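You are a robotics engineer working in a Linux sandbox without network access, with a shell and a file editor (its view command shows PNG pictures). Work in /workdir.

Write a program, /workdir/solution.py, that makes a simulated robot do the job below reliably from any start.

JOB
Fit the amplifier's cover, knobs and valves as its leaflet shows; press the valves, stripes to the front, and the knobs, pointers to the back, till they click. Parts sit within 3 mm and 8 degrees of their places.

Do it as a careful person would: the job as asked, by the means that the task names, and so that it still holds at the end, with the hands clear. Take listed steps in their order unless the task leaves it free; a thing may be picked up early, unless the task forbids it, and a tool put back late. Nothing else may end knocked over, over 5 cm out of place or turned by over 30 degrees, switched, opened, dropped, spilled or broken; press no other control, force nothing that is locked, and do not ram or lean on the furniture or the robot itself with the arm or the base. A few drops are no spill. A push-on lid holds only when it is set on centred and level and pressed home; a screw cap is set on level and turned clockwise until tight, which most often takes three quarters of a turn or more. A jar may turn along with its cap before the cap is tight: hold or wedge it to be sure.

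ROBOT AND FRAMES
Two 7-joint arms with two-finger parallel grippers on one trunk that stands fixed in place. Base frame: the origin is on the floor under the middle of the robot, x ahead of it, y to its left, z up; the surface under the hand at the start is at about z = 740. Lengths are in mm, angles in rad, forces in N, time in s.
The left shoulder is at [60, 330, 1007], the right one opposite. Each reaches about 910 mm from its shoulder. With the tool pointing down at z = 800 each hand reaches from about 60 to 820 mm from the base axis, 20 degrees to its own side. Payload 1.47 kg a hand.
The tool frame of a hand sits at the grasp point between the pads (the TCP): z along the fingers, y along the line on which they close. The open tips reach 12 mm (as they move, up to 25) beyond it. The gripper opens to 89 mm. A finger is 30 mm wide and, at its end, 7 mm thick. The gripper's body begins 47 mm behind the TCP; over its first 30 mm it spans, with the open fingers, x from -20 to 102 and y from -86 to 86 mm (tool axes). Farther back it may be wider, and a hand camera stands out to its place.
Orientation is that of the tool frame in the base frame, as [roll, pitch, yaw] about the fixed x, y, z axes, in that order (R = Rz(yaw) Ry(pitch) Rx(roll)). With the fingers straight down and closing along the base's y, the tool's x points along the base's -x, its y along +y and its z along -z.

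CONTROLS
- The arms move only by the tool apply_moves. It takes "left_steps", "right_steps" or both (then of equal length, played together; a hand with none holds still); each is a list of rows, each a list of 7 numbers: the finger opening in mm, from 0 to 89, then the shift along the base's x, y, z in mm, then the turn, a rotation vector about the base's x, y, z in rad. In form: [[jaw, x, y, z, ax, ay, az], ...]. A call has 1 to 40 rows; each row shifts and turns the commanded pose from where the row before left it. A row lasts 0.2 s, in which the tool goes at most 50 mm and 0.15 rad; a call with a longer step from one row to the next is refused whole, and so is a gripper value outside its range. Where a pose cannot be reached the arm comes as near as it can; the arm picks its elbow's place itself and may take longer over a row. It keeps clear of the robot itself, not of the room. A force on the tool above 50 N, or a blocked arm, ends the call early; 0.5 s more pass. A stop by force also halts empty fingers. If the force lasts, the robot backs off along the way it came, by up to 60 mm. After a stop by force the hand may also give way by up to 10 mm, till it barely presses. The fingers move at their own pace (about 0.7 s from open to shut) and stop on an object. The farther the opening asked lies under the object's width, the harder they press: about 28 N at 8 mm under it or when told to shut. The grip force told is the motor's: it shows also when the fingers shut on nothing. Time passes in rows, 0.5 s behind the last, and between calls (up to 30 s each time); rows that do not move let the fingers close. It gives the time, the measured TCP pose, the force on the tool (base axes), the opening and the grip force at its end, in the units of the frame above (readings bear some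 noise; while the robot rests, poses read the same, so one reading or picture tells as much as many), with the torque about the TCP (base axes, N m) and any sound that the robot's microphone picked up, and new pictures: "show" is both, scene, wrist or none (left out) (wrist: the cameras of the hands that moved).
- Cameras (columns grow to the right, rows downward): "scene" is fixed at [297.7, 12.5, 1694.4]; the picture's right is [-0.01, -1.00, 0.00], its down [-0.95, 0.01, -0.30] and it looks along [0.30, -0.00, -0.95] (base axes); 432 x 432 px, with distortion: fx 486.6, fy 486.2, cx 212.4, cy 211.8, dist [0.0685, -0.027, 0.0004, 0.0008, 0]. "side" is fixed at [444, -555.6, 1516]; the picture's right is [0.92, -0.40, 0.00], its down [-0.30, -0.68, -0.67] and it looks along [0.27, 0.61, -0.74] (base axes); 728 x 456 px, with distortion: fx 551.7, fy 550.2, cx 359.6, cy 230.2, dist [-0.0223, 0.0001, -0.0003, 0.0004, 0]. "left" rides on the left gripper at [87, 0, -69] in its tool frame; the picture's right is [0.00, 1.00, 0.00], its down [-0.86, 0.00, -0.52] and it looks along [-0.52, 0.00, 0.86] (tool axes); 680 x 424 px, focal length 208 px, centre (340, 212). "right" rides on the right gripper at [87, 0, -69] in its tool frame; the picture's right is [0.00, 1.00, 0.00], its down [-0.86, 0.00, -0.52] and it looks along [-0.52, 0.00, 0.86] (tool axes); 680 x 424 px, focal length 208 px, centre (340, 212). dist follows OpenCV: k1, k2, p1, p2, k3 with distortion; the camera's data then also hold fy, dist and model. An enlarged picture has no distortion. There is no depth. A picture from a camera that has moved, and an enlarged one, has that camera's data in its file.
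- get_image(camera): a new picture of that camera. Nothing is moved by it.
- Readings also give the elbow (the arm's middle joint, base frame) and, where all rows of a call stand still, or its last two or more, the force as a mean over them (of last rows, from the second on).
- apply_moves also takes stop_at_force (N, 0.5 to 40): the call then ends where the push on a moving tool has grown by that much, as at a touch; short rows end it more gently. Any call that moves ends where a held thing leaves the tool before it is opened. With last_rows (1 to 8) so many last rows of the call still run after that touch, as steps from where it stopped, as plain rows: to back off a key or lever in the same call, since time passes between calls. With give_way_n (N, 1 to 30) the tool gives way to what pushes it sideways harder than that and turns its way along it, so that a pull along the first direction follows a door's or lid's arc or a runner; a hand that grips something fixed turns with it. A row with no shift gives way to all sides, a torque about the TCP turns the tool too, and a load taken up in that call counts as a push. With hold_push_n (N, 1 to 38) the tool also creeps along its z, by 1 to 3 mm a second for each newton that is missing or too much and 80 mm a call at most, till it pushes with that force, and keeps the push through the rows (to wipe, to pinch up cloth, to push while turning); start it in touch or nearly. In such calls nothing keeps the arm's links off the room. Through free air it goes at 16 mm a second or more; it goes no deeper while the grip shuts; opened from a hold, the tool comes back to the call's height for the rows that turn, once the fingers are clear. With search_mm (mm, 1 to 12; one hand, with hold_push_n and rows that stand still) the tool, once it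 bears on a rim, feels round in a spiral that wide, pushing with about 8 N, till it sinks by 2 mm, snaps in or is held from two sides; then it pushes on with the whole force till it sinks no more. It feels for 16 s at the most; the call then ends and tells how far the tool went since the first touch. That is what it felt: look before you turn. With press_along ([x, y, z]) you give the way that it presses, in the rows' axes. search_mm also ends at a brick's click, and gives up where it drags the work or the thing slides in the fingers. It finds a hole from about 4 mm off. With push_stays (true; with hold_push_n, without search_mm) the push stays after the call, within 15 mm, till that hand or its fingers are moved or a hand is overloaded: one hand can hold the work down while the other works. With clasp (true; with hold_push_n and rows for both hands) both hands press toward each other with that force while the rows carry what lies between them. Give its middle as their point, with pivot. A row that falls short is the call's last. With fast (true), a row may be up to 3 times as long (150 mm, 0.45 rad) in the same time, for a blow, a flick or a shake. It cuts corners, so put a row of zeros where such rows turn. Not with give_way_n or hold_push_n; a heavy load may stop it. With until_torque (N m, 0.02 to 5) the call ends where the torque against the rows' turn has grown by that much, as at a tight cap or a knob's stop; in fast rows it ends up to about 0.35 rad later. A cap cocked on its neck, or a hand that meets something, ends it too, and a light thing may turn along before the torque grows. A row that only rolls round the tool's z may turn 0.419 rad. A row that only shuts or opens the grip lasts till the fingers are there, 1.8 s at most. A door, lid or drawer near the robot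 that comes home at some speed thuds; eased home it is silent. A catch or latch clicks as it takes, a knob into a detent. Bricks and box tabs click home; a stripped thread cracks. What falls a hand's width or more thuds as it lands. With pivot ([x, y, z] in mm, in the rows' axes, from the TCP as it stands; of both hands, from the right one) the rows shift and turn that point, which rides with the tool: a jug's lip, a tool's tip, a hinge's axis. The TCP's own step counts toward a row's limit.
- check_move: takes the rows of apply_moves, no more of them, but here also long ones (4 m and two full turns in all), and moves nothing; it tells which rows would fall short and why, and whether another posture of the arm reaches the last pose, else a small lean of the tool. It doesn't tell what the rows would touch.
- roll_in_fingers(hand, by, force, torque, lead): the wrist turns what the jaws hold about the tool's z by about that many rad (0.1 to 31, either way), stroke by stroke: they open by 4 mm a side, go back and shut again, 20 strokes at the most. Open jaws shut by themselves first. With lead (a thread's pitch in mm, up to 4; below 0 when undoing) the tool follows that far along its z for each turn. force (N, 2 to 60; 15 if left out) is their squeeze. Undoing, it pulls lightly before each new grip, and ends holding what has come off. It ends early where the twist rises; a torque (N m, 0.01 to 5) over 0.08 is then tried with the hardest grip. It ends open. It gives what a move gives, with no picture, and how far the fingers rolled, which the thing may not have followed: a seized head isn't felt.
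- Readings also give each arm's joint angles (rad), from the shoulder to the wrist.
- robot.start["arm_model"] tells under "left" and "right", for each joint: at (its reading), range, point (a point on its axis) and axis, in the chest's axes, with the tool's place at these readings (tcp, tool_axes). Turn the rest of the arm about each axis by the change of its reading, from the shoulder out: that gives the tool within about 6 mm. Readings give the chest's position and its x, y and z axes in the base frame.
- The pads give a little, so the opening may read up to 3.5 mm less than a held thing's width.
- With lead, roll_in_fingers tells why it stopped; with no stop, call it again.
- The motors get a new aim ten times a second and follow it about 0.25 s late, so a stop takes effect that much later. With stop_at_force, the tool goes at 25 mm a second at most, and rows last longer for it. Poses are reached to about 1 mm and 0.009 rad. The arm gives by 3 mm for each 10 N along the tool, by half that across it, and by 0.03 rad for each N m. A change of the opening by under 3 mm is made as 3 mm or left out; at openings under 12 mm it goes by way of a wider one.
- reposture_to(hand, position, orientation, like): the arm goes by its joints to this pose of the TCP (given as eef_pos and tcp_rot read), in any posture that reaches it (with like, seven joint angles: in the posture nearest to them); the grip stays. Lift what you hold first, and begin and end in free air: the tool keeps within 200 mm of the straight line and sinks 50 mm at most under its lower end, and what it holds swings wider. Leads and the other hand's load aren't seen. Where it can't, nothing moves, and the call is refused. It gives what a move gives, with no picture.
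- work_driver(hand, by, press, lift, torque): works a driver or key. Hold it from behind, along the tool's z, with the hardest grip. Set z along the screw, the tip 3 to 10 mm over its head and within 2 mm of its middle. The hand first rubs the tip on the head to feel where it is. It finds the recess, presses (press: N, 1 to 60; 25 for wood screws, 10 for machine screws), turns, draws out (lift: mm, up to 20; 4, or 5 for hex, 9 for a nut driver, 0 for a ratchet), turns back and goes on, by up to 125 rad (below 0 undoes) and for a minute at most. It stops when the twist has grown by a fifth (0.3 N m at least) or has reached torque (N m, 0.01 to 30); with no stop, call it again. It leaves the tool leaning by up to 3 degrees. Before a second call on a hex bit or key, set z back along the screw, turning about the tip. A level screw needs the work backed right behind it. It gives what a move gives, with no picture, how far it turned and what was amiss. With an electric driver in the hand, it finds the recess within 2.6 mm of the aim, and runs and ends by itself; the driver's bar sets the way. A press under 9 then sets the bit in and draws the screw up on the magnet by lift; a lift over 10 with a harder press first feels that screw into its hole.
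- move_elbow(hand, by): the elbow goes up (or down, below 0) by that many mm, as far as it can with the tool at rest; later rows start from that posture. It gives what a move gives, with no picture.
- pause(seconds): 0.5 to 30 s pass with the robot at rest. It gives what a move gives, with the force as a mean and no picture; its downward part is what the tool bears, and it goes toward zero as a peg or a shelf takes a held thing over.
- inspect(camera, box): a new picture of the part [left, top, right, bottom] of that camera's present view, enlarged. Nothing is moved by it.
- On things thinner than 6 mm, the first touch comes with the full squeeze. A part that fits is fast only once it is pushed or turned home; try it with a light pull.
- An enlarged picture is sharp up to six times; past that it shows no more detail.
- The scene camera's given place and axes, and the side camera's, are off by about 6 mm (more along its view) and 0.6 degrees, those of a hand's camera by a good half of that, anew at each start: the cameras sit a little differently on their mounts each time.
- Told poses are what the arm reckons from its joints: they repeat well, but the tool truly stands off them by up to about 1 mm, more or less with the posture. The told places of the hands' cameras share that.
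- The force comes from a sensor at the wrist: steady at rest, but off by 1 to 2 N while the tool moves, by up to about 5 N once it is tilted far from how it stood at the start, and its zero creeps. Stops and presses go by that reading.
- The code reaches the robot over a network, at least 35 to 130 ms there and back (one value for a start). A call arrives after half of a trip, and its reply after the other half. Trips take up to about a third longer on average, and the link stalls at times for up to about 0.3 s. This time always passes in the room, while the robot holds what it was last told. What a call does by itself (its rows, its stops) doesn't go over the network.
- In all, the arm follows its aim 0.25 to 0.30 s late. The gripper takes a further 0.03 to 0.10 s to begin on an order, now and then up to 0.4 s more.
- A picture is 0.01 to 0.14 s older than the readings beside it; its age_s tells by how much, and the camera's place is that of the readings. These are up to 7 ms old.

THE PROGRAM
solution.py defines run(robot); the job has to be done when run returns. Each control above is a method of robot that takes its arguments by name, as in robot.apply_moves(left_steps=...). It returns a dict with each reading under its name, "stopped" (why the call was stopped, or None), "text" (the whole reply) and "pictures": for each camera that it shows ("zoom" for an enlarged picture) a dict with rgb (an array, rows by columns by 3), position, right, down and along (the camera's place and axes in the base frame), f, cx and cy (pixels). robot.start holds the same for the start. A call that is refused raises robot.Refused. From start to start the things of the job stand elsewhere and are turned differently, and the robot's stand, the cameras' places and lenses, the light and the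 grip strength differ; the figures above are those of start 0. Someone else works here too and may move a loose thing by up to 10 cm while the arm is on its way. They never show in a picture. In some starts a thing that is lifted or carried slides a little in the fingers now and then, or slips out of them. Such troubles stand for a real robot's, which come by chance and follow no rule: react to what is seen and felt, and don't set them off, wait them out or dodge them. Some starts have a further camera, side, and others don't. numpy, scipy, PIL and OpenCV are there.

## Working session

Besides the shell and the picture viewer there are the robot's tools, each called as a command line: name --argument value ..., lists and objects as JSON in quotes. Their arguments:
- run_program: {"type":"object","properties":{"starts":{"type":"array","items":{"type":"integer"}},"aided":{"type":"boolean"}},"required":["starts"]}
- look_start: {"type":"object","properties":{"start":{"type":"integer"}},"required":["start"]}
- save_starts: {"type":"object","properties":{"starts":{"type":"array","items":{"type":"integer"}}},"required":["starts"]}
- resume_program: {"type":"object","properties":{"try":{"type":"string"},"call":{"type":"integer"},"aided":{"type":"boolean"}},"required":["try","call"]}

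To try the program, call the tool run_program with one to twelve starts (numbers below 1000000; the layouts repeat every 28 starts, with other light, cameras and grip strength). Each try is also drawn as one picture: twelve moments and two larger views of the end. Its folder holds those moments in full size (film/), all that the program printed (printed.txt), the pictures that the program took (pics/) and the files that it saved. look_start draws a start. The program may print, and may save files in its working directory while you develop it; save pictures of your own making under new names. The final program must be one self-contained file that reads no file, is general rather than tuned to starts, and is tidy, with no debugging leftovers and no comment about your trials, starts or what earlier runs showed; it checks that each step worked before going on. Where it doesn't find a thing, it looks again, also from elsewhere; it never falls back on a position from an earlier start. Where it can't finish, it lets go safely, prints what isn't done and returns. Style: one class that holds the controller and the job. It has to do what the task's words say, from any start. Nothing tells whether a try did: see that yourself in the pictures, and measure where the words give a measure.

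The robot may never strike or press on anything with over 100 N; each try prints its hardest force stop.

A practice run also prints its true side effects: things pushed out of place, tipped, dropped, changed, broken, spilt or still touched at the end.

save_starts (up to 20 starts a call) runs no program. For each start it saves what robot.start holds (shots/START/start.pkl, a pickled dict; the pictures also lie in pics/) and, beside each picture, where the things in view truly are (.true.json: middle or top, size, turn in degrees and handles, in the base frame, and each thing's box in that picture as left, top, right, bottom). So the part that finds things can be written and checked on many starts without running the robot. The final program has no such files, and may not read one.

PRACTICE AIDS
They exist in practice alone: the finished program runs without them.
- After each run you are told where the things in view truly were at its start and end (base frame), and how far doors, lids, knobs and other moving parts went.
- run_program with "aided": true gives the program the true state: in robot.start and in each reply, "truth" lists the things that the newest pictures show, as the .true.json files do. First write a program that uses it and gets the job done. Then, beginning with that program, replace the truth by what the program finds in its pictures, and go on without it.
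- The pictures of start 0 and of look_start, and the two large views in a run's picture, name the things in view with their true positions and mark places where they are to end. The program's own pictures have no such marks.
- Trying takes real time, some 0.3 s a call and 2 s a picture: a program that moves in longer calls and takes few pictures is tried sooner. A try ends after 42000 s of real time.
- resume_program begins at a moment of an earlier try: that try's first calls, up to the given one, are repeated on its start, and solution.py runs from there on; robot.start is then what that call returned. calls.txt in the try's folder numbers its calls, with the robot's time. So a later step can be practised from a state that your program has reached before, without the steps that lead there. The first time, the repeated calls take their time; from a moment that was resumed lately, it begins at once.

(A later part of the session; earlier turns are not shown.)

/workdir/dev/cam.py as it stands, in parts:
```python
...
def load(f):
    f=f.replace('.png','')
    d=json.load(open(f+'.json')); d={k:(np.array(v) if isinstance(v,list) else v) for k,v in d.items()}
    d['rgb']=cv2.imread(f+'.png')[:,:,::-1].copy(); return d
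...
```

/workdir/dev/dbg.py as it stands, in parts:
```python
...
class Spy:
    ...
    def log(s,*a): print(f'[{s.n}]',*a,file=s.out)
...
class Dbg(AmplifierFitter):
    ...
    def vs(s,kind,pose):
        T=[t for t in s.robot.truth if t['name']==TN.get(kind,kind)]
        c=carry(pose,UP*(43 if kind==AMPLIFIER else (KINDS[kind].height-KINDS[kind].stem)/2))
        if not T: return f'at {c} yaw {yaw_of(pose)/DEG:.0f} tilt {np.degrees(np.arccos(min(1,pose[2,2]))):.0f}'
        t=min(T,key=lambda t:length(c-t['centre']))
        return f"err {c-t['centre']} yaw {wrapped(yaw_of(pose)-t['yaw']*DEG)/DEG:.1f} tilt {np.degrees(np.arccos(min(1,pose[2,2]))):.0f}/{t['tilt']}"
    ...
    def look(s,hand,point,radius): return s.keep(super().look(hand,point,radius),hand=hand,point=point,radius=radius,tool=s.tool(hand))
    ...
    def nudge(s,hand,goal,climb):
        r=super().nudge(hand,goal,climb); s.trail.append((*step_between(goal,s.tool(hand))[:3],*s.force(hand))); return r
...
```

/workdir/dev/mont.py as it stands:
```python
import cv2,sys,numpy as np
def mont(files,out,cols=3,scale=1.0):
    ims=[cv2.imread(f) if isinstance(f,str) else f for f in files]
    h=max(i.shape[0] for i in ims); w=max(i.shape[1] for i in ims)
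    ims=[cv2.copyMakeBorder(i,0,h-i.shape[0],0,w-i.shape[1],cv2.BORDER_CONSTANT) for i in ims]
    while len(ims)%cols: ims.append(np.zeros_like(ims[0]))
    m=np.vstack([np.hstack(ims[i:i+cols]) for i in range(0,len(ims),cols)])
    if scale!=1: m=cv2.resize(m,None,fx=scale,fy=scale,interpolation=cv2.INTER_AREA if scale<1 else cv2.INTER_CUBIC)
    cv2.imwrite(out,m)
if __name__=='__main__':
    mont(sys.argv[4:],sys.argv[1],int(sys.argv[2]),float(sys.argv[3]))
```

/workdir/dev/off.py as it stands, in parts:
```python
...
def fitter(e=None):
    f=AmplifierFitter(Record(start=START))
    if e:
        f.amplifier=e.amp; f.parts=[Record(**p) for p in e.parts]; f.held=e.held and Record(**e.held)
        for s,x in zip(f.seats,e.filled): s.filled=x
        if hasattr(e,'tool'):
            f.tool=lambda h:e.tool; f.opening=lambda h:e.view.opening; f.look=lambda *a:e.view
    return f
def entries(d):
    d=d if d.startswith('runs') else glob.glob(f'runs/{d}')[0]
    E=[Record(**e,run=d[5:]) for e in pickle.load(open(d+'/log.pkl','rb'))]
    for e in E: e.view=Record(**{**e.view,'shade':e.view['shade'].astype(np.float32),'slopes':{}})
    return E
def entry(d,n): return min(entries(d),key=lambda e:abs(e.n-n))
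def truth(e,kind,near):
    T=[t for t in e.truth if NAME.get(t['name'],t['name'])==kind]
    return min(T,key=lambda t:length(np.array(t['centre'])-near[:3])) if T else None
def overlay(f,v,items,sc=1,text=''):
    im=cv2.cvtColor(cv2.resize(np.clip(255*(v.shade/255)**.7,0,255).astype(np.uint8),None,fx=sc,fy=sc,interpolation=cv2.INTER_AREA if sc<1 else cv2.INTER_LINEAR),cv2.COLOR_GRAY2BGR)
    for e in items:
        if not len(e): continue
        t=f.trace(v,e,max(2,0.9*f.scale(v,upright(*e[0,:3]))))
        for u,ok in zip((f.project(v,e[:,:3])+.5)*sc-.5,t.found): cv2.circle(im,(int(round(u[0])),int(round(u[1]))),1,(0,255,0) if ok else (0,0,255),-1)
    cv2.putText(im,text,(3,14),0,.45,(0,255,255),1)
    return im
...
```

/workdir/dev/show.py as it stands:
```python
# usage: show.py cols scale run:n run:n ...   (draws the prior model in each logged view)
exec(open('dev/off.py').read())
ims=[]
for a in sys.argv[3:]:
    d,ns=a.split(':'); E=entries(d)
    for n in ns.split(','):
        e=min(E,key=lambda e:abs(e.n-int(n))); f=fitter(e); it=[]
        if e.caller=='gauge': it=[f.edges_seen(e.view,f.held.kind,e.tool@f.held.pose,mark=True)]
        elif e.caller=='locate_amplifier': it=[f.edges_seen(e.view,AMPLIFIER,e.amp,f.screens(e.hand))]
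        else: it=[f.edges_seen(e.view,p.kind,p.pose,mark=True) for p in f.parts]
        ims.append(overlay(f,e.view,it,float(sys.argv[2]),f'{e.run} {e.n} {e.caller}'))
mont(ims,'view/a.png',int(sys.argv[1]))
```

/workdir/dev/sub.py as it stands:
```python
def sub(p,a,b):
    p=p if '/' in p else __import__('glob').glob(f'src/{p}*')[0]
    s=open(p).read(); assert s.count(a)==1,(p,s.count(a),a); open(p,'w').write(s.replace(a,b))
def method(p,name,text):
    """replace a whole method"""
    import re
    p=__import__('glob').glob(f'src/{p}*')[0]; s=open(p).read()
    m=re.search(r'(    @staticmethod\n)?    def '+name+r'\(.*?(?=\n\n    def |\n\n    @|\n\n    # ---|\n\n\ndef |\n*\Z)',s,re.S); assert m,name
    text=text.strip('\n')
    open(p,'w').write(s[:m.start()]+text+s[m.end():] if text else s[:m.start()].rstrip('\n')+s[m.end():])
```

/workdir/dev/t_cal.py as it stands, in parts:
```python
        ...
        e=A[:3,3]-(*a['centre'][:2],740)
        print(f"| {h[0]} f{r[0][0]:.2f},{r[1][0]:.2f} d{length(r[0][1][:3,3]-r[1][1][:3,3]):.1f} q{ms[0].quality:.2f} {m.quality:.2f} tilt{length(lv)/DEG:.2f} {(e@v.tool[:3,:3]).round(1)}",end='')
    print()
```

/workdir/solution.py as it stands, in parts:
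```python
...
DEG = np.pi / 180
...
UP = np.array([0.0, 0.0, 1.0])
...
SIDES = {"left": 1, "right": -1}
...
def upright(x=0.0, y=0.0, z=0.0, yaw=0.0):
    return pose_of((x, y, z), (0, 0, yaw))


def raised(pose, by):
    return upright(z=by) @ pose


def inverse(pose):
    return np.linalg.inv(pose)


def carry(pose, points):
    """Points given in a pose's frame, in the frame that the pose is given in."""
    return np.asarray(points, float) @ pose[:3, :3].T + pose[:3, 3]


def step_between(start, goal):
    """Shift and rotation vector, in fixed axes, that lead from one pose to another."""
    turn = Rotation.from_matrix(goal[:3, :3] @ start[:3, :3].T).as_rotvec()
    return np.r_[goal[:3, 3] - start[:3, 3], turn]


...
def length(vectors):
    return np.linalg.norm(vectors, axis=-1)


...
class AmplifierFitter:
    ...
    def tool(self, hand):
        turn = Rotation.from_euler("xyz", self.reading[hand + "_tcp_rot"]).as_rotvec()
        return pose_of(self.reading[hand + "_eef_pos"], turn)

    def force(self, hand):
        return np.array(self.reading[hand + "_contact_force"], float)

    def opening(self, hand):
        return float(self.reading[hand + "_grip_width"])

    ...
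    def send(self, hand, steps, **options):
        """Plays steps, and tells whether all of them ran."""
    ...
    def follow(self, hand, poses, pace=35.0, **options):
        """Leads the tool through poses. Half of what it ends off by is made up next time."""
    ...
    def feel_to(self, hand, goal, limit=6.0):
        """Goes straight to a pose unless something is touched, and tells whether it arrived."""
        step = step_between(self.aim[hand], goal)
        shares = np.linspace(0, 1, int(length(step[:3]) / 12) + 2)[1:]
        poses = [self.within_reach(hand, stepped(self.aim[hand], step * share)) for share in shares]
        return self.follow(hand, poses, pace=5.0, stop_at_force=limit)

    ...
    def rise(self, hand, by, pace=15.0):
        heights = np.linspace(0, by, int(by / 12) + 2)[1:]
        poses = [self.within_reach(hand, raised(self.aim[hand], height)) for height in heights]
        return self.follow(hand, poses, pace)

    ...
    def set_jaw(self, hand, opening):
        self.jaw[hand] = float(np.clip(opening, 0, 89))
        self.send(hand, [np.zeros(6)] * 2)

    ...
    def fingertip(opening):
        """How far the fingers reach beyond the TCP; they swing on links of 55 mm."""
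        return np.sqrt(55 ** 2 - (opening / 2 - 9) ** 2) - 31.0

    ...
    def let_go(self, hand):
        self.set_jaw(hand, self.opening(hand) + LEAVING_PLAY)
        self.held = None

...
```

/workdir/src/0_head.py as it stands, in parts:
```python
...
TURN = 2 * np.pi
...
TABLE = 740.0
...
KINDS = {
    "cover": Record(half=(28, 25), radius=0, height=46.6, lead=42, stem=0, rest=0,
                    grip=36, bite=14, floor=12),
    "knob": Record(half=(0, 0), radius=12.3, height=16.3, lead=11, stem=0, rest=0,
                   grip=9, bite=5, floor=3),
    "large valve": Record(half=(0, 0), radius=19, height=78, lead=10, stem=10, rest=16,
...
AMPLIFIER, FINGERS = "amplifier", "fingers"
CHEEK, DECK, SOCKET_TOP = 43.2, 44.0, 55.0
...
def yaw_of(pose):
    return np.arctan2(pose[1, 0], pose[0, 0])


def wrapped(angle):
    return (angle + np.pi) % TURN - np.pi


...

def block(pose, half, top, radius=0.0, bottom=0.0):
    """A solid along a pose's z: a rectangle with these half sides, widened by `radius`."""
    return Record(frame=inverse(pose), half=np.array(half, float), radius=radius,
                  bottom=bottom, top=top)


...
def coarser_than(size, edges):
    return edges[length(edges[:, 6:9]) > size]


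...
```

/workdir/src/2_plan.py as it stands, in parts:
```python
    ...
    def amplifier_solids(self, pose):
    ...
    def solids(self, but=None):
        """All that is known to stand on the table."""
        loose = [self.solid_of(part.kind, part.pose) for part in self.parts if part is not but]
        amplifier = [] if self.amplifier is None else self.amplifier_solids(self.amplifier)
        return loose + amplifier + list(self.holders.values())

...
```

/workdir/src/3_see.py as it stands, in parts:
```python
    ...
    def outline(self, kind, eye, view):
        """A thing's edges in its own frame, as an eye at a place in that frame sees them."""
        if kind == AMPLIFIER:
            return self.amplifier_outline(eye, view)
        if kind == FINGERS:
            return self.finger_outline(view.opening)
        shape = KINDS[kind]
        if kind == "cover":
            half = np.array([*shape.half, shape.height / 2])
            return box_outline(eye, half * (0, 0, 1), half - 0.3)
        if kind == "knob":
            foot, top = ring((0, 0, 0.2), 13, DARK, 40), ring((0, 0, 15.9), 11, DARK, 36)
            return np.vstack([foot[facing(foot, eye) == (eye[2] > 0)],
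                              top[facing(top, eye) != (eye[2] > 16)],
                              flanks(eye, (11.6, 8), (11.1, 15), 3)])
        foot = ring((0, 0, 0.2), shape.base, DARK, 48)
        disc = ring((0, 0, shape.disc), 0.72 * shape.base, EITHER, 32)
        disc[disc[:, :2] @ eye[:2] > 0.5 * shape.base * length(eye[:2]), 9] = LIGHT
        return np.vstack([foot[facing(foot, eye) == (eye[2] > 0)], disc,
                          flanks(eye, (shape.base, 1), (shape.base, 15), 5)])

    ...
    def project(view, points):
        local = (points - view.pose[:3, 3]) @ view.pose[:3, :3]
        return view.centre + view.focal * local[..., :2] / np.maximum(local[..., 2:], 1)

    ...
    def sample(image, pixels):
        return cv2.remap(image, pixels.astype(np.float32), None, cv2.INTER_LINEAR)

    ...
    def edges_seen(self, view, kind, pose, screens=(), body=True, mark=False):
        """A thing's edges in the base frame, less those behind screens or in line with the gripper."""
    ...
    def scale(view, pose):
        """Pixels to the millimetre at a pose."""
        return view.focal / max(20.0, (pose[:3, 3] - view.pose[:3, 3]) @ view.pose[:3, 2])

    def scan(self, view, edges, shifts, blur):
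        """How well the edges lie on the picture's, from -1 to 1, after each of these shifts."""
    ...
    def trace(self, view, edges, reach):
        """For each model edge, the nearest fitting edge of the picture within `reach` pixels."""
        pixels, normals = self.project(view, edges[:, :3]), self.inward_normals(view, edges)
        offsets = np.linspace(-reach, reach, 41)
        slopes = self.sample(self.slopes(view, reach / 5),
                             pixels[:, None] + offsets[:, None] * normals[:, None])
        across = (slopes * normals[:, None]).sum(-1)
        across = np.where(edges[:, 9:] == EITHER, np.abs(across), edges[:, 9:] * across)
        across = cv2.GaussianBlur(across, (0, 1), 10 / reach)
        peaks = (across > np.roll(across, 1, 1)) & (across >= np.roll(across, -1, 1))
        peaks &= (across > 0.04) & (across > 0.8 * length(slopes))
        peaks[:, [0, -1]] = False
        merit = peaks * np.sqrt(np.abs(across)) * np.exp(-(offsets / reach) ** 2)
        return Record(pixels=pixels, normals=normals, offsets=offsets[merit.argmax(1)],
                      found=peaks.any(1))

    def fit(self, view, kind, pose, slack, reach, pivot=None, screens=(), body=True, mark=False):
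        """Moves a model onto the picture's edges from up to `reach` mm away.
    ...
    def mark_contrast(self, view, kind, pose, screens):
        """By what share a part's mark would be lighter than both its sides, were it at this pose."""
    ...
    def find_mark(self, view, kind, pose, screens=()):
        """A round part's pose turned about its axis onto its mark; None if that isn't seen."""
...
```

```bash
cd /workdir && cat > dev/resume.py <<'E'

def resumed(robot,d,n,hand):
    E=[e for e in pickle.load(open(f'/workdir/runs/{d}/log.pkl','rb')) if e['n']<=n]
    st=pickle.load(open(f'/workdir/shots/{int(d.split("start")[1])%28}/start.pkl','rb'))
    now=dict(robot.start); spy=Spy(robot); spy.start=st; f=Dbg(spy); f.reading=robot.pause(seconds=0.5)
    f.aim={h:f.tool(h) for h in SIDES}
    for e in E:
        if 'hand' in e: f.mounts[e['hand']]=inverse(e['tool'])@e['view']['pose']; f.calibrated.add(e['hand'])
    e=E[-1]; f.amplifier=e['amp']; f.parts=[Record(**p) for p in e['parts']]; f.held=e['held'] and Record(**e['held'])
    for s,x in zip(f.seats,e['filled']): s.filled=x
    f.working_hand=hand; f.jaw[hand]=0 if f.held else f.opening(hand)
    return f
E
cat > dev/e1.py <<'E'

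def run(robot):
    h='right'; f=resumed(robot,'015_start3',98,h)
    knob=f.tool(h)@f.held.pose; f.let_go(h); f.rise(h,25); f.set_jaw(h,0)
    pts=carry(f.tool(h),[(x,0,f.fingertip(0)) for x in (-15,15)]); low=pts[pts[:,2].argmin()]
    top=carry(knob,16.3*UP); goal=upright(*(top-low))@f.tool(h)
    f.feel_to(h,raised(goal,3)); f.feel_to(h,raised(goal,-5),3)
    def p(s): print(s,step_between(goal,f.tool(h))[:3],f.force(h),f.reading.get('heard'),str(f.reading['stopped'])[:70])
    p('touch')
    for n in (20,30,34,38,38):
        f.send(h,[np.zeros(6)]*10,hold_push_n=n,press_along=[0,0,-1],push_stays=True); p(n)
        if f.reading.get('heard'): break
    print(f.reading['text'][:600])
    f.aim[h]=f.tool(h); f.rise(h,60)
E
cat src/*.py dev/dbg.py dev/resume.py dev/e1.py > solution.py
```

```text
(no output)
```

resume_program --try "015_start3" --call 98

```text
start 3: the program ran to its end; ended at 184 s after 10 calls; force stops 0; side effects: none; picture: runs/016_start3/film.png
truly, at the start (base frame, mm): valve amplifier middle [686.0, 49.0, 783.0], turned -5.0 degrees; transformer cover middle [740.0, -138.0, 763.0], turned -95.0 degrees; large valve middle [805.0, 229.0, 790.0], turned -29.0 degrees; large valve middle [665.0, 175.0, 790.0], turned -124.0 degrees; rectifier valve middle [735.0, 202.0, 782.0], turned -99.0 degrees; small valve middle [626.0, -98.0, 777.0], turned -47.0 degrees; small valve middle [566.0, -90.0, 777.0], turned -132.0 degrees; control knob middle [670.0, -166.0, 749.0], turned -131.0 degrees; control knob middle [593.0, -196.0, 749.0], turned -46.0 degrees; gauze panel middle [612.0, -300.0, 787.0], turned -90.0 degrees; short valve holder middle [596.0, -94.0, 748.0], turned -97.0 degrees; gauze panel middle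 [654.0, -300.0, 787.0], turned -90.0 degrees
truly, at the end (base frame, mm): valve amplifier middle [686.0, 49.0, 783.0], turned -5.0 degrees; transformer cover middle [690.0, 84.0, 807.0], turned -5.0 degrees; large valve middle [805.0, 229.0, 790.0], turned -29.0 degrees; large valve middle [665.0, 175.0, 790.0], turned -124.0 degrees; rectifier valve middle [735.0, 202.0, 782.0], turned -99.0 degrees; small valve middle [626.0, -98.0, 777.0], turned -47.0 degrees; small valve middle [566.0, -90.0, 777.0], turned -132.0 degrees; control knob middle [752.0, -3.0, 793.0], turned 0.0 degrees; control knob middle [593.0, -196.0, 749.0], turned -46.0 degrees; leaflet middle [958.0, 57.0, 873.0], turned -91.0 degrees; short valve holder middle [596.0, -94.0, 748.0], turned -97.0 degrees; long valve holder middle [735.0, 202.0, 748.0], turned -69.0 degrees; gauze panel middle [738.0, -300.0, 787.0], turned -90.0 degrees; gauze panel middle [696.0, -300.0, 787.0], turned -90.0 degrees; gauze panel middle [654.0, -300.0, 787.0], turned -90.0 degrees; panel holder middle [675.0, -300.0, 748.0], turned -90.0 degrees
touch [ 0.   0.  -1.2] [-1.1 -0.7  0.5] None stopped in row 3 (right hand): the force on the tool changed by as muc
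20 [ 0.7  0.4 -2. ] [-11.4  -5.   19.7] None None
30 [ 1.1  0.7 -2.3] [-16.4  -8.3  29.6] None None
34 [ 0.7  0.6 -3.1] [-19.9  -9.7  33.5] snap None
t: 181.5
left_eef_pos: [357.9, 500.6, 1027.6]
left_tcp_rot: [-3.14, -0.005, -1.482]
left_contact_force: [-0.2, -0.1, -0.2]
left_mean force: [-0.19, -0.12, -0.17]
left_ft_torque: [0.02, -0.02, 0.0]
left_grip_width: 88.7
left_gripper_force: 0.1
left_joint angles: [-0.188, -0.476, -0.274, 2.302, -0.122, 1.304, -1.883]
left_elbow: [-30.0, 327.1, 1290.9]
right_eef_pos: [756.2, 1.5, 828.5]
right_tcp_rot: [3.14, -0.365, 0.789]
right_contact_force: [-19.9, -9.7, 33.5]
right_mean force: [-18.94, -9.39, 33.23]
right_still pressing with: 34
right_ft_torque: [-0.24, 0.47, -0.08]
right_grip_width: 0.0
righ
```

```bash
cd /workdir
cat > dev/e1.py <<'E'

def run(robot):
    h='right'; f=resumed(robot,'015_start3',98,h)
    knob=f.tool(h)@f.held.pose; f.let_go(h); f.rise(h,25); f.set_jaw(h,0)
    pts=carry(f.tool(h),[(x,0,f.fingertip(0)) for x in (-15,15)]); low=pts[pts[:,2].argmin()]
    top=carry(knob,16.3*UP); goal=upright(*(top-low))@f.tool(h)
    f.feel_to(h,raised(goal,1)); free=f.force(h)
    def p(s): print(s,step_between(goal,f.tool(h))[:3],f.force(h),f.reading.get('heard'),str(f.reading['stopped'])[:70])
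    for i in range(20):
        F=f.force(h)-free
        if F[2]>24: break
        f.nudge(h,upright(*F[:2]/4)@goal,-3)
        if i%3==0: p(i)
    p('loop'); off=step_between(f.tool(h),f.aim[h]); print(off[:3],off[3:]/DEG)
    f.send(h,[np.zeros(6)]*12,hold_push_n=38,press_along=list(off[:3]/length(off[:3]))); p(38)
    print(f.reading['right_mean force'])
    f.follow(h,[f.tool(h)],pace=4); p('unload')
    f.rise(h,60)
E
cat src/*.py dev/dbg.py dev/resume.py dev/e1.py > solution.py
```

```text
(no output)
```

resume_program --try "015_start3" --call 98

```text
start 3: the program ran to its end; ended at 187 s after 18 calls; force stops 0; side effects: none; picture: runs/017_start3/film.png
truly, at the start (base frame, mm): valve amplifier middle [686.0, 49.0, 783.0], turned -5.0 degrees; transformer cover middle [740.0, -138.0, 763.0], turned -95.0 degrees; large valve middle [805.0, 229.0, 790.0], turned -29.0 degrees; large valve middle [665.0, 175.0, 790.0], turned -124.0 degrees; rectifier valve middle [735.0, 202.0, 782.0], turned -99.0 degrees; small valve middle [626.0, -98.0, 777.0], turned -47.0 degrees; small valve middle [566.0, -90.0, 777.0], turned -132.0 degrees; control knob middle [670.0, -166.0, 749.0], turned -131.0 degrees; control knob middle [593.0, -196.0, 749.0], turned -46.0 degrees; gauze panel middle [612.0, -300.0, 787.0], turned -90.0 degrees; short valve holder middle [596.0, -94.0, 748.0], turned -97.0 degrees; gauze panel middle [654.0, -300.0, 787.0], turned -90.0 degrees
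truly, at the end (base frame, mm): valve amplifier middle [686.0, 49.0, 783.0], turned -5.0 degrees; transformer cover middle [690.0, 84.0, 807.0], turned -5.0 degrees; large valve middle [805.0, 229.0, 790.0], turned -29.0 degrees; large valve middle [665.0, 175.0, 790.0], turned -124.0 degrees; rectifier valve middle [735.0, 202.0, 782.0], turned -99.0 degrees; small valve middle [626.0, -98.0, 777.0], turned -47.0 degrees; small valve middle [566.0, -90.0, 777.0], turned -132.0 degrees; control knob middle [752.0, -3.0, 793.0], turned 0.0 degrees; control knob middle [593.0, -196.0, 749.0], turned -46.0 degrees; leaflet middle [958.0, 57.0, 873.0], turned -91.0 degrees; short valve holder middle [596.0, -94.0, 748.0], turned -97.0 degrees; long valve holder middle [735.0, 202.0, 748.0], turned -69.0 degrees; gauze panel middle [738.0, -300.0, 787.0], turned -90.0 degrees; gauze panel middle [696.0, -300.0, 787.0], turned -90.0 degrees; gauze panel middle [654.0, -300.0, 787.0], turned -90.0 degrees; panel holder middle [675.0, -300.0, 748.0], turned -90.0 degrees
0 [ 0.1 -0.2 -1.2] [-0.9 -0.8  0.4] None None
3 [ 0.2  0.1 -1.4] [-3.1 -2.   9.2] None None
6 [ 0.   0.  -1.5] [-3.6 -2.  17.1] None None
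9 [ 0.   0.  -1.7] [-4.8 -2.3 25.2] None None
loop [ 0.   0.  -1.7] [-4.8 -2.3 25.2] None None
[ -5.   -2.4 -27.1] [-0.6  1.4  0.4]
38 [ 0.2  0.1 -2.7] [-5.5 -2.9  6.1] snap stopped in row 12 (right hand): the arm was blocked; the commanded pos
[-9.08, -4.34, 37.98]
unload [ 0.4  0.1 -2.8] [-2.8 -1.7  2.8] None None
```

```bash
cd /workdir && python3 - <<'E'
s=open('dev/e1.py').read()
s=s.replace("knob=f.tool(h)@f.held.pose; f.let_go(h); f.rise(h,25); f.set_jaw(h,0)","""knob=f.tool(h)@f.held.pose
    def y(s): f.look(h,knob[:3,3],30); print(s,f.vs('knob',knob),f.force(h))
    y('held'); f.aim[h]=raised(f.tool(h),-4); f.follow(h,[f.tool(h)]); y('unl'); f.let_go(h); y('open'); f.rise(h,25); y('up'); f.set_jaw(h,0)""")
s=s.replace("if i%3==0: p(i)","if i%3==0: y(i)").replace("    f.rise(h,60)","    f.rise(h,60); y('end')")
open('dev/e1.py','w').write(s)
E
cat src/*.py dev/dbg.py dev/resume.py dev/e1.py > solution.py
```

```text
(no output)
```

resume_program --try "015_start3" --call 98 --aided true

```text
start 3: the program ran to its end; ended at 188 s after 28 calls; force stops 0; side effects: none; picture: runs/018_start3/film.png
truly, at the start (base frame, mm): valve amplifier middle [686.0, 49.0, 783.0], turned -5.0 degrees; transformer cover middle [740.0, -138.0, 763.0], turned -95.0 degrees; large valve middle [805.0, 229.0, 790.0], turned -29.0 degrees; large valve middle [665.0, 175.0, 790.0], turned -124.0 degrees; rectifier valve middle [735.0, 202.0, 782.0], turned -99.0 degrees; small valve middle [626.0, -98.0, 777.0], turned -47.0 degrees; small valve middle [566.0, -90.0, 777.0], turned -132.0 degrees; control knob middle [670.0, -166.0, 749.0], turned -131.0 degrees; control knob middle [593.0, -196.0, 749.0], turned -46.0 degrees; gauze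 panel middle [612.0, -300.0, 787.0], turned -90.0 degrees; short valve holder middle [596.0, -94.0, 748.0], turned -97.0 degrees; gauze panel middle [654.0, -300.0, 787.0], turned -90.0 degrees
truly, at the end (base frame, mm): valve amplifier middle [686.0, 49.0, 783.0], turned -5.0 degrees; transformer cover middle [690.0, 84.0, 807.0], turned -5.0 degrees; large valve middle [805.0, 229.0, 790.0], turned -29.0 degrees; large valve middle [665.0, 175.0, 790.0], turned -124.0 degrees; rectifier valve middle [735.0, 202.0, 782.0], turned -99.0 degrees; small valve middle [626.0, -98.0, 777.0], turned -47.0 degrees; small valve middle [566.0, -90.0, 777.0], turned -132.0 degrees; control knob middle [752.0, -3.0, 793.0], turned -7.0 degrees; control knob middle [593.0, -196.0, 749.0], turned -46.0 degrees; leaflet middle [958.0, 57.0, 873.0], turned -91.0 degrees; short valve holder middle [596.0, -94.0, 748.0], turned -97.0 degrees; long valve holder middle [735.0, 202.0, 748.0], turned -69.0 degrees; gauze panel middle [738.0, -300.0, 787.0], turned -90.0 degrees; gauze panel middle [696.0, -300.0, 787.0], turned -90.0 degrees; gauze panel middle [654.0, -300.0, 787.0], turned -90.0 degrees; panel holder middle [675.0, -300.0, 748.0], turned -90.0 degrees
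held err [-0.8 -0.3 -0.6] yaw 0.5 tilt 0/1 [-2.1 -3.2  0. ]
unl err [-0.8 -0.3 -3.6] yaw 0.5 tilt 0/1 [-1.6 -3.  -1.5]
open err [ 0.2 -0.3  2.4] yaw 1.5 tilt 0/0 [-1.  -1.  -0.3]
up err [ 0.2 -0.3  2.4] yaw 1.5 tilt 0/0 [-0.8 -0.7 -0.4]
0 err [ 0.2 -0.3  2.4] yaw 1.5 tilt 0/0 [-0.8 -0.9 -0.3]
3 err [-0.8 -0.3  2.4] yaw 1.5 tilt 0/0 [-2.2 -1.4  7.8]
6 err [-0.8 -0.3  2.4] yaw 1.5 tilt 0/0 [-2.6 -1.6 15.6]
9 err [-0.8 -0.3  2.4] yaw 1.5 tilt 0/0 [-2.5 -1.6 23.8]
loop [ 0.2  0.2 -2. ] [-2.5 -1.6 23.8] None None
[ -5.2  -3.1 -26.4] [-0.7  1.4  0.4]
38 [-0.1 -0.3 -2.4] [-1.  -0.5  0.5] snap stopped in row 12 (right hand): the arm was blocked; the commanded pos
[-6.41, -2.3, 37.24]
unload [ 0.1 -0.4 -2.4] [-2.9 -0.9  2.3] None None
end err [-0.8 -0.3  3.4] yaw 1.5 tilt 0/0 [-1.2 -0.9 -0.2]
```

```bash
cd /workdir
python3 dev/show.py 3 0.7 015_start5:31,51 015_start6:232 015_start1:183,301,412; grep -A9 'take.*rectifier' runs/015_start0/log.txt | cut -c1-170;  grep -B2 'press False' runs/015_start1/log.txt | cut -c1-150
```

```text
[372] take left rectifier valve w25.8 f28.3 lean0 side-30 wind304 t555  
[375] locate_amplifier err [1.6 0.3 0. ] yaw -0.3 tilt 0/0 [528.58, 3.25] q0.82 
[376] gauge err [ 0.6  0.3 -0.4] yaw -0.4 tilt 1/0 change [-1.1 -0.1 -0.2  0.2 -1.3 -0.4] w25.8 q0.82 
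[378] locate_amplifier err [ 1.1 -0.2  0. ] yaw -0.4 tilt 0/0 [528.1, 2.79] q0.71 
[379] gauge err [1.  0.  0.3] yaw 0.5 tilt 1/1 change [ 0.5  0.3 -0.2 -0.2  0.4 -0.9] w25.5 q0.72 
[394]   ! apply_moves None snap
[395] press True 10.6/-0 10.2/1 9.6/4 8.9/5 8.4/6 7.0/7 6.7/8 6.5/10 5.9/13 5.5/16 5.1/17 4.8/18 1.0/14 end [-0.1 -0.2  1.  -6.1  0.3 14.1]  
[298] locate_amplifier err [-0.6 -0.6  0. ] yaw -0.5 tilt 0/0 [593.41, -90.57] q0.81 
[299] gauge err [-0.3 -0.6 -0.8] yaw -1.7 tilt 0/1 change [-0.1 -0.1 -0.1  0.2 -0.2  0.4] w20.7 q0.79 
[312] press False 10.4/0 9.4/1 9.0/4 8.7/6 8.7/8 8.5/11 end [-0.6 -0.1  8.5 -6.4 -2.6 11.2]  
[314] locate_amplifier err [-0.7 -0.8  0. ] yaw -0.5 tilt 0/0 [593.31, -90.78] q0.86 
[315] gauge err [-0.1 -0.2  0.2] yaw -2.5 tilt 0/1 change [-0.  -0.1 -0.   0.1 -0.1  0.4] w20.7 q0.81 
[329] press False 11.2/0 9.3/1 9.1/2 8.9/4 8.5/8 8.5/10 8.5/13 end [-0.5  0.2  8.5 -8.  -2.6 13.3]  
```

View /workdir/view/a.png

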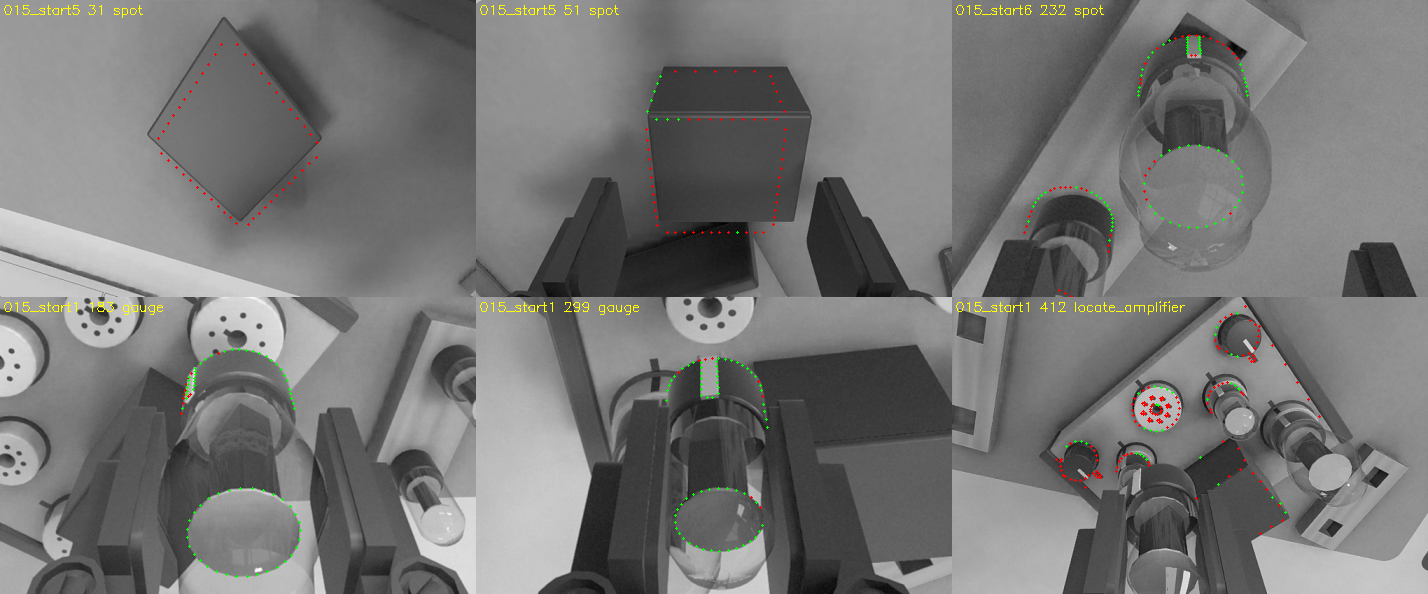

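```bash
cd /workdir && python3 - <<'E'
exec(open('dev/sub.py').read())
method('3','seek','''
    def guesses(self, view, kind, centre, radius, step):
        """Upright poses within a radius of a place that fit a picture, the most likely first."""
        period, size = {AMPLIFIER: (TURN, 55), "cover": (np.pi, 22)}.get(kind, (DEG, 1))
        height = TABLE + (0 if kind == AMPLIFIER else KINDS[kind].rest)
        distance = length(view.pose[:3, 3] - (*centre[:2], height))
        tiles = int(np.ceil(radius / (distance * step / 25)))
        half = radius / tiles
        shifts = grid(*[np.arange(-half, half, step) + step / 2] * 2, [0])
        guesses = []
        for tile in grid(*[np.linspace(half - radius, radius - half, tiles)] * 2):
            for yaw in np.arange(0, period, step / size):
                pose = upright(*centre[:2] + tile, height, yaw)
                edges = coarser_than(1.5 * step, self.edges_seen(view, kind, pose))
                scores = self.scan(view, edges[::len(edges) // 50 + 1], shifts,
                                   0.45 * step * self.scale(view, pose))
                for _ in range(2):
                    best = shifts[scores.argmax()]
                    guesses.append((scores.max(), upright(*best) @ pose))
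                    scores[length(shifts - best) < 4 * step] = -1
        return [pose for _, pose in sorted(guesses, key=lambda guess: -guess[0])]

    def seek(self, view, kind, centre, radius, screens=(), count=4):
        """The best matches of an upright thing within a radius of a place, the best first."""
        step = 4.0 if kind == AMPLIFIER else np.clip(radius / 14, 1, 3 if kind == "cover" else 2)
        chosen = []
        for pose in self.guesses(view, kind, centre, radius, step):
            apart = [step_between(pose, other) for other in chosen]
            if all(length(way[:3]) > 3 * step or abs(way[5]) > 25 * DEG for way in apart):
                chosen.append(pose)
            if len(chosen) == count:
                break
        if kind == "cover":
            chosen += [pose @ upright(yaw=TURN / 4) for pose in chosen]
        slack = (8, 8, 0, 0, 0, 8 * (kind in (AMPLIFIER, "cover")))
        matches = [self.fit(view, kind, pose, slack, 1.5 * step, screens=[
            *screens, *(self.amplifier_solids(pose) if kind == AMPLIFIER else [])]) for pose in chosen]
        return sorted(matches, key=lambda match: -match.quality)
''')
sub('0','''def block(''','''def grid(*axes):
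    return np.array(list(itertools.product(*axes)), float)


def block(''')
E
cat > dev/t_spot.py <<'E'
exec(open('dev/off.py').read())
R=[]
for a in sys.argv[1:]:
  for d in sorted(glob.glob(f'runs/{a}_*')):
    for e in entries(d):
        if e.caller!='spot': continue
        f=fitter(e); p=min(f.parts,key=lambda p:length(p.pose[:2,3]-e.point[:2])); t=truth(e,p.kind,e.point)
        if t is None or length(e.point[:2]-t['centre'][:2])>20 or t['tilt']>5: continue
        rad=e.radius-32-KINDS[p.kind].half[0]; t0=time.time()
        ms=f.seek(e.view,p.kind,p.pose[:3,3],rad,f.solids(p)); m=ms[0]
        err=m.pose[:2,3]-t['centre'][:2]; ye=np.nan; ang=0; c=cf=0
        if p.kind=='cover':
            ye=wrapped(2*(yaw_of(m.pose)-t['yaw']*DEG))/2/DEG; cf=max(x.quality for x in ms if abs(wrapped(2*(yaw_of(x.pose)-t['yaw']*DEG)))>1)
        else:
            k=f.find_mark(e.view,p.kind,m.pose,f.solids(p)); ye=np.nan if k is None else wrapped(yaw_of(k)-t['yaw']*DEG)/DEG
            tp=upright(*m.pose[:3,3],t['yaw']*DEG); eye=carry(inverse(tp),e.view.pose[:3,3]); ang=np.arctan2(eye[0],-eye[1])/DEG
            sc=[f.mark_contrast(e.view,p.kind,tp@upright(yaw=y*DEG),f.solids(p)) for y in range(-3,357,3)]; c=max(sc[:3]); cf=max(sc[9:-6])
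        R.append((p.kind,e.run,e.n,m.quality,length(err),ye,ang,c,cf,time.time()-t0))
for k in KINDS:
    A=np.array([r[3:] for r in R if r[0]==k])
    if len(A): print(k,len(A),'q',np.percentile(A[:,0],[0,10,50]),'err',np.percentile(A[:,1],[50,100]),'yaw',np.nanpercentile(abs(A[:,2]),[50,90,100]),'false',A[:,5].max().round(2),'t',A[:,6].max().round(1))
for r in R:
    if r[3]<.5 or r[4]>1.7 or abs(r[5])>2.5 or (r[0]!='cover' and (r[8]>.12 or (r[7]<.3 and (r[0]=='knob' or abs(r[6])<58)))) or (r[0]=='cover' and r[8]>r[3]-.12): print(r[:3],np.array(r[3:9]))
E
python3 dev/t_spot.py 013 015
```

```text
cover 29 q [0.46 0.47 0.65] err [0.73 6.56] yaw [ 0.38 89.72 89.99] false 0.55 t 0.6
knob 25 q [0.66 0.71 0.84] err [0.63 1.39] yaw [0.51 1.27 1.78] false 0.03 t 0.4
large valve 33 q [0.29 0.5  0.75] err [0.83 7.34] yaw [0.68 2.03 4.9 ] false 0.06 t 0.4
small valve 15 q [0.64 0.81 0.86] err [0.66 1.15] yaw [0.38 0.77 0.84] false 0.03 t 0.4
rectifier valve 11 q [0.78 0.78 0.83] err [0.58 1.2 ] yaw [0.87 1.48 1.51] false 0.01 t 0.4
('cover', '013_start12', 29) [ 0.46  0.51 -0.09  0.    0.    0.38]
('cover', '013_start4', 30) [ 0.47  0.57 -0.37  0.    0.    0.42]
('cover', '013_start4', 33) [ 0.49  1.11 -0.09  0.    0.    0.46]
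('cover', '013_start4', 70) [ 0.55  5.36 89.99  0.    0.    0.55]
('large valve', '015_start0', 233) [ 0.81  1.02   nan 56.24  0.    0.  ]
('large valve', '015_start1', 168) [ 0.81  0.5   2.12 55.77  0.25  0.  ]
('large valve', '015_start1', 172) [  0.75   0.61    nan -56.06   0.     0.  ]
('cover', '015_start4', 30) [ 0.5   4.43 89.96  0.    0.    0.5 ]
('cover', '015_start5', 31) [  0.48   6.56 -89.73   0.     0.     0.48]
('cover', '015_start5', 47) [  0.48   6.21 -89.69   0.     0.     0.48]
('cover', '015_start5', 51) [0.48 1.12 0.4  0.   0.   0.37]
('cover', '015_start5', 70) [ 0.5   3.29 89.6   0.    0.    0.5 ]
('cover', '015_start5', 74) [ 0.46  2.87 89.71  0.    0.    0.46]
('large valve', '015_start6', 166) [  0.48   0.93  -1.66 -40.52   0.46   0.02]
('large valve', '015_start6', 232) [ 0.31  7.34   nan -1.09 -0.    0.04]
('large valve', '015_start6', 262) [0.33 1.8   nan 0.77 0.04 0.05]
('large valve', '015_start6', 292) [0.29 1.92 4.9  1.24 0.43 0.06]
```

```bash
cd /workdir && cat > dev/t_c.py <<'E'
exec(open('dev/off.py').read())
ims=[]
for d,n in (('013_start12',29),('013_start4',33),('015_start5',51),('015_start5',31),('015_start4',30),('015_start6',232)):
    e=entry(d,n); f=fitter(e); k='cover' if n<200 else 'large valve'; t=truth(e,k,e.point); print(t)
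    m=f.fit(e.view,k,upright(*t['centre'][:2],740+KINDS[k].rest,t['yaw']*DEG),(3,3,0,0,0,3),2)
    m2=f.fit(e.view,k,m.pose,(3,3,3,0,0,3),2); print(m.quality,m2.quality,m2.pose[:3,3]-m.pose[:3,3])
    E=f.edges_seen(e.view,k,m.pose); sc=f.scale(e.view,m.pose); tr=f.trace(e.view,E,.9*sc)
    print(' '.join(f'{o/sc*10:.0f}' if ok else '.' for o,ok in zip(tr.offsets,tr.found)))
    ims.append(overlay(f,e.view,[E],1,f'{m.quality:.2f}')[:,120:560])
mont(ims,'view/a.png',3)
E
python3 dev/t_c.py | cut -c1-220
```

```text
{'name': 'transformer cover', 'centre': [480.0, 107.0, 763.0], 'size': [56.0, 50.0, 47.0], 'yaw': -81.0, 'tilt': 0, 'foot_top_z': [740.0, 787.0]}
0.6507936507936508 0.7936507936507936 [-0.08  1.32  1.58]
. . -8 . . -6 -6 -6 -5 -5 -6 -5 0 1 0 0 0 1 -0 -0 -0 -1 -1 -1 4 4 4 4 3 3 3 3 2 2 3 2 -1 1 1 1 3 2 2 2 2 2 2 2 . . . . . . . . . . -2 -2 -2 -3 -2
{'name': 'transformer cover', 'centre': [416.0, 21.0, 763.0], 'size': [56.0, 50.0, 47.0], 'yaw': 139.0, 'tilt': 0, 'foot_top_z': [740.0, 787.0]}
0.5873015873015873 0.873015873015873 [ 0.73 -0.95  1.23]
. . . . . . . -7 -7 -7 -7 -6 0 0 0 0 0 0 0 0 0 0 -0 0 0 0 0 0 0 -0 0 0 0 0 0 -0 -0 0 . . 0 1 1 . 1 . 0 0 . . . . . . . . . . -3 -3 -2 -2 -2
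{'name': 'transformer cover', 'centre': [659.0, 9.0, 763.0], 'size': [56.0, 50.0, 47.0], 'yaw': 64.0, 'tilt': 0, 'foot_top_z': [740.0, 787.0]}
0.47619047619047616 0.7936507936507936 [ 1.21 -1.27  2.88]
. . . . . . . . . . . -3 1 1 1 0 0 0 0 0 -0 -0 -1 -1 . . . . . 0 0 0 0 0 0 0 0 1 0 0 1 . . . . . . . . . . . . -2 -2 -3 -3 -3 . . . . .
{'name': 'transformer cover', 'centre': [659.0, 9.0, 763.0], 'size': [56.0, 50.0, 47.0], 'yaw': 64.0, 'tilt': 0, 'foot_top_z': [740.0, 787.0]}
0.4166666666666667 0.7083333333333334 [-1.07 -0.21  2.9 ]
. . . . . . . . . . . . 0 0 0 0 . -0 -0 0 0 0 0 0 0 0 1 1 1 . -1 -1 0 0 -0 1 . . . . . . . . . . . .
{'name': 'transformer cover', 'centre': [416.0, 21.0, 763.0], 'size': [56.0, 50.0, 47.0], 'yaw': 139.0, 'tilt': 0, 'foot_top_z': [740.0, 787.0]}
0.4375 0.9375 [ 0.22 -0.    1.5 ]
0 0 0 0 0 0 0 0 0 -0 0 0 -8 -7 -7 . . . . . . . . . 0 0 . 0 0 0 . 0 -0 -0 0 . . -7 -9 . -8 . . . . . . .
{'name': 'large valve', 'centre': [624.0, 95.0, 790.0], 'size': [38.0, 38.0, 88.0], 'yaw': 121.0, 'tilt': 0, 'foot_top_z': [746.0, 834.0]}
0.546875 0.5625 [-0.6  -0.47 -1.01]
3 4 2 . . . . . . . . . . 8 . -3 6 -3 . 7 -7 6 . . 0 0 0 -1 -2 -1 -2 -1 . . . 0 2 -0 . 0 -0 -0 -0 -1 -2 -3 -2 -2 -1 2 . 4 . . 2 4 2 0 -0 5 7 4 4 2
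```

View /workdir/view/a.png

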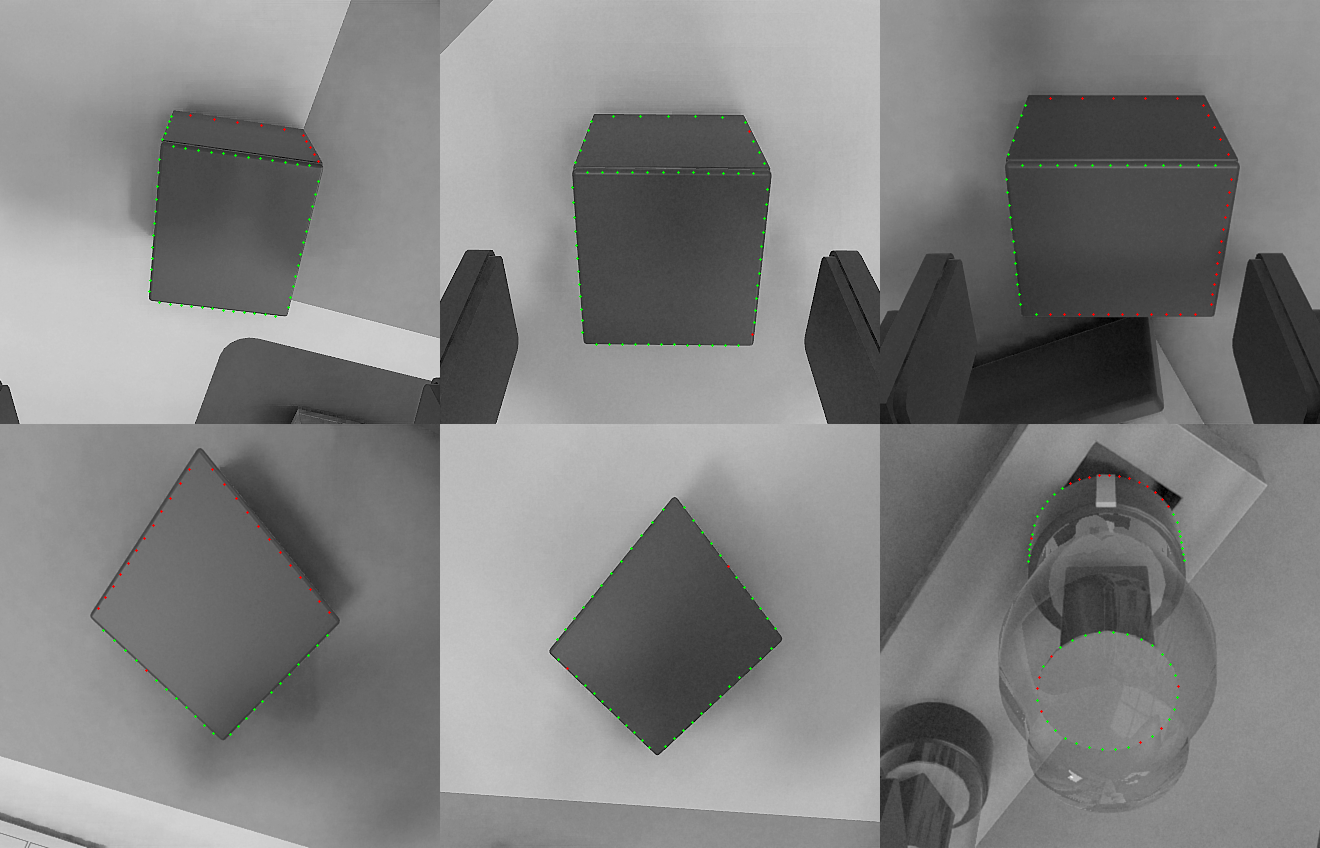

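```bash
cd /workdir && python3 - <<'E'
exec(open('dev/sub.py').read())
sub('3','half * (0, 0, 1), half - 0.3)','half * UP, half)')
sub('0','height=46.6','height=46.7')
sub('3','''        slopes = self.sample(self.slopes(view, reach / 5),
                             pixels[:, None] + offsets[:, None] * normals[:, None])
''','''        stretch = edges[:, 3:6] * length(edges[:, 6:9])[:, None]
        lines = [self.project(view, edges[:, None, :3] + share * stretch[:, None])
                 + offsets[:, None] * normals[:, None] for share in np.linspace(-0.08, 0.08, 5)]
        slopes = np.mean([self.sample(self.slopes(view, reach / 5), line) for line in lines], 0)
''')
sub('3','(across > 0.04)','(across > 0.03)')
sub('3','''        slack = (8, 8, 0, 0, 0, 8 * (kind in (AMPLIFIER, "cover")))
        matches = [self.fit(view, kind, pose, slack, 1.5 * step, screens=[
            *screens, *(self.amplifier_solids(pose) if kind == AMPLIFIER else [])]) for pose in chosen]
''','''        matches = [self.fit_standing(view, kind, pose, 1.5 * step, screens) for pose in chosen]
''')
sub('3','''    def guesses(''','''    def fit_standing(self, view, kind, pose, reach, screens=()):
        """Like fit, for a thing that stands upright at the height of the given pose."""
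        if kind == AMPLIFIER:
            screens = [*screens, *self.amplifier_solids(pose)]
        slack = (8, 8, 1, 0, 0, 8) if kind in (AMPLIFIER, "cover") else (8, 8, 1, 0.4, 0.4, 0)
        match = self.fit(view, kind, pose, slack, reach, screens=screens)
        middle = (SOCKET_TOP if kind == AMPLIFIER else KINDS[kind].height / 2) * UP
        eye, ray = view.pose[:3, 3], carry(match.pose, middle) - view.pose[:3, 3]
        place = eye + ray * (carry(pose, middle) - eye)[2] / ray[2] - middle
        return Record(pose=upright(*place, yaw_of(match.pose)), quality=match.quality)

    def guesses(''')
E
python3 dev/t_spot.py 013 015
cat > dev/t_calz.py <<'E'
exec(open('dev/off.py').read())
for a in sys.argv[1:]:
  for d in sorted(glob.glob(f'runs/{a}_*')):
    Z={'left':[],'right':[]}
    for e in entries(d):
        if e.caller!='locate_amplifier' or sum(e.filled)>5: continue
        f=fitter(e); t=truth(e,AMPLIFIER,e.point)
        if t is None: continue
        p=upright(*t['centre'][:2],740,t['yaw']*DEG); f.amplifier=p
        m=f.fit(e.view,AMPLIFIER,p,(3,3,3,0,0,2),3,screens=f.screens(e.hand)); Z[e.hand].append(m.pose[2,3]-740)
    print(d[5:],*[np.array(z).round(1) for z in Z.values()])
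E
python3 dev/t_calz.py 013 015
```

```text
cover 29 q [0.54 0.73 0.83] err [0.75 9.98] yaw [0.3  0.56 0.67] false 0.62 t 0.7
knob 25 q [0.7  0.77 0.86] err [0.64 1.24] yaw [0.45 1.24 1.83] false 0.03 t 0.5
large valve 33 q [0.29 0.65 0.81] err [0.83 7.34] yaw [0.67 2.47 2.7 ] false 0.04 t 0.4
small valve 15 q [0.66 0.83 0.88] err [0.66 1.18] yaw [0.44 0.78 0.86] false 0.04 t 0.4
rectifier valve 11 q [0.83 0.86 0.87] err [0.51 1.15] yaw [0.64 1.34 1.43] false 0.0 t 0.4
('cover', '015_start0', 34) [ 0.54  0.45 -0.2   0.    0.    0.54]
('large valve', '015_start0', 233) [ 0.81  1.01   nan 56.26  0.    0.  ]
('large valve', '015_start1', 168) [ 0.89  0.52  2.06 55.77  0.25  0.  ]
('large valve', '015_start1', 172) [  0.84   0.62    nan -56.06   0.     0.  ]
('cover', '015_start5', 31) [0.62 9.98 0.21 0.   0.   0.5 ]
('cover', '015_start5', 47) [0.81 2.13 0.34 0.   0.   0.62]
('cover', '015_start5', 51) [0.86 1.85 0.41 0.   0.   0.51]
('cover', '015_start5', 70) [ 0.83  1.83 -0.35  0.    0.    0.5 ]
('cover', '015_start5', 74) [ 0.57  2.35 -0.3   0.    0.    0.48]
('large valve', '015_start6', 166) [  0.69   0.73  -2.57 -40.63   0.51   0.  ]
('large valve', '015_start6', 232) [ 0.38  7.34   nan -1.29 -0.01  0.03]
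('large valve', '015_start6', 262) [ 0.29  3.54   nan -0.75 -0.07  0.02]
('large valve', '015_start6', 292) [0.35 1.28 2.7  0.82 0.5  0.  ]
013_start12 [0.2 0.2 0.6] []
013_start2 [0.1 0.2 0.3 0.2 0.3 0.  0.5 0.3 0.8 0.4] [ 0.4  0.4  1.2  1.4 -0.4  1.  -0.4 -0.4  0.2  0.4  0.2]
013_start4 [0.2 0.1 0.3 0.2] [0.1 0.2]
015_start0 [0.5 0.3 0.4 1.  1.3] [ 0.4  0.4  0.3  0.5 -0.   0.3  0.3  0.1  0.1 -0.   0.2  0.3]
015_start1 [-0.   1.1 -0.1  0.4] [ 0.4 -0.3  0.   0.3  0.1  0.2  0.2 -0.2 -0.  -0.1 -0.5 -0.4  0.2 -0.1]
015_start3 [] [ 0.1 -0.   0.2  0.3  0.4  0.4  0.4  0.6]
015_start4 [0.2 0.2 0.4 0.5] [0.1 0.3 0.4 0.5 0.3 0.2 0.1 0.1]
015_start5 [2.4 2.4 2.2] []
015_start6 [0.6 0.4 0.6 0.3] [-0.4 -0.3  0.   0.  -0.3 -0.1 -0.3 -0.  -0.2]
```

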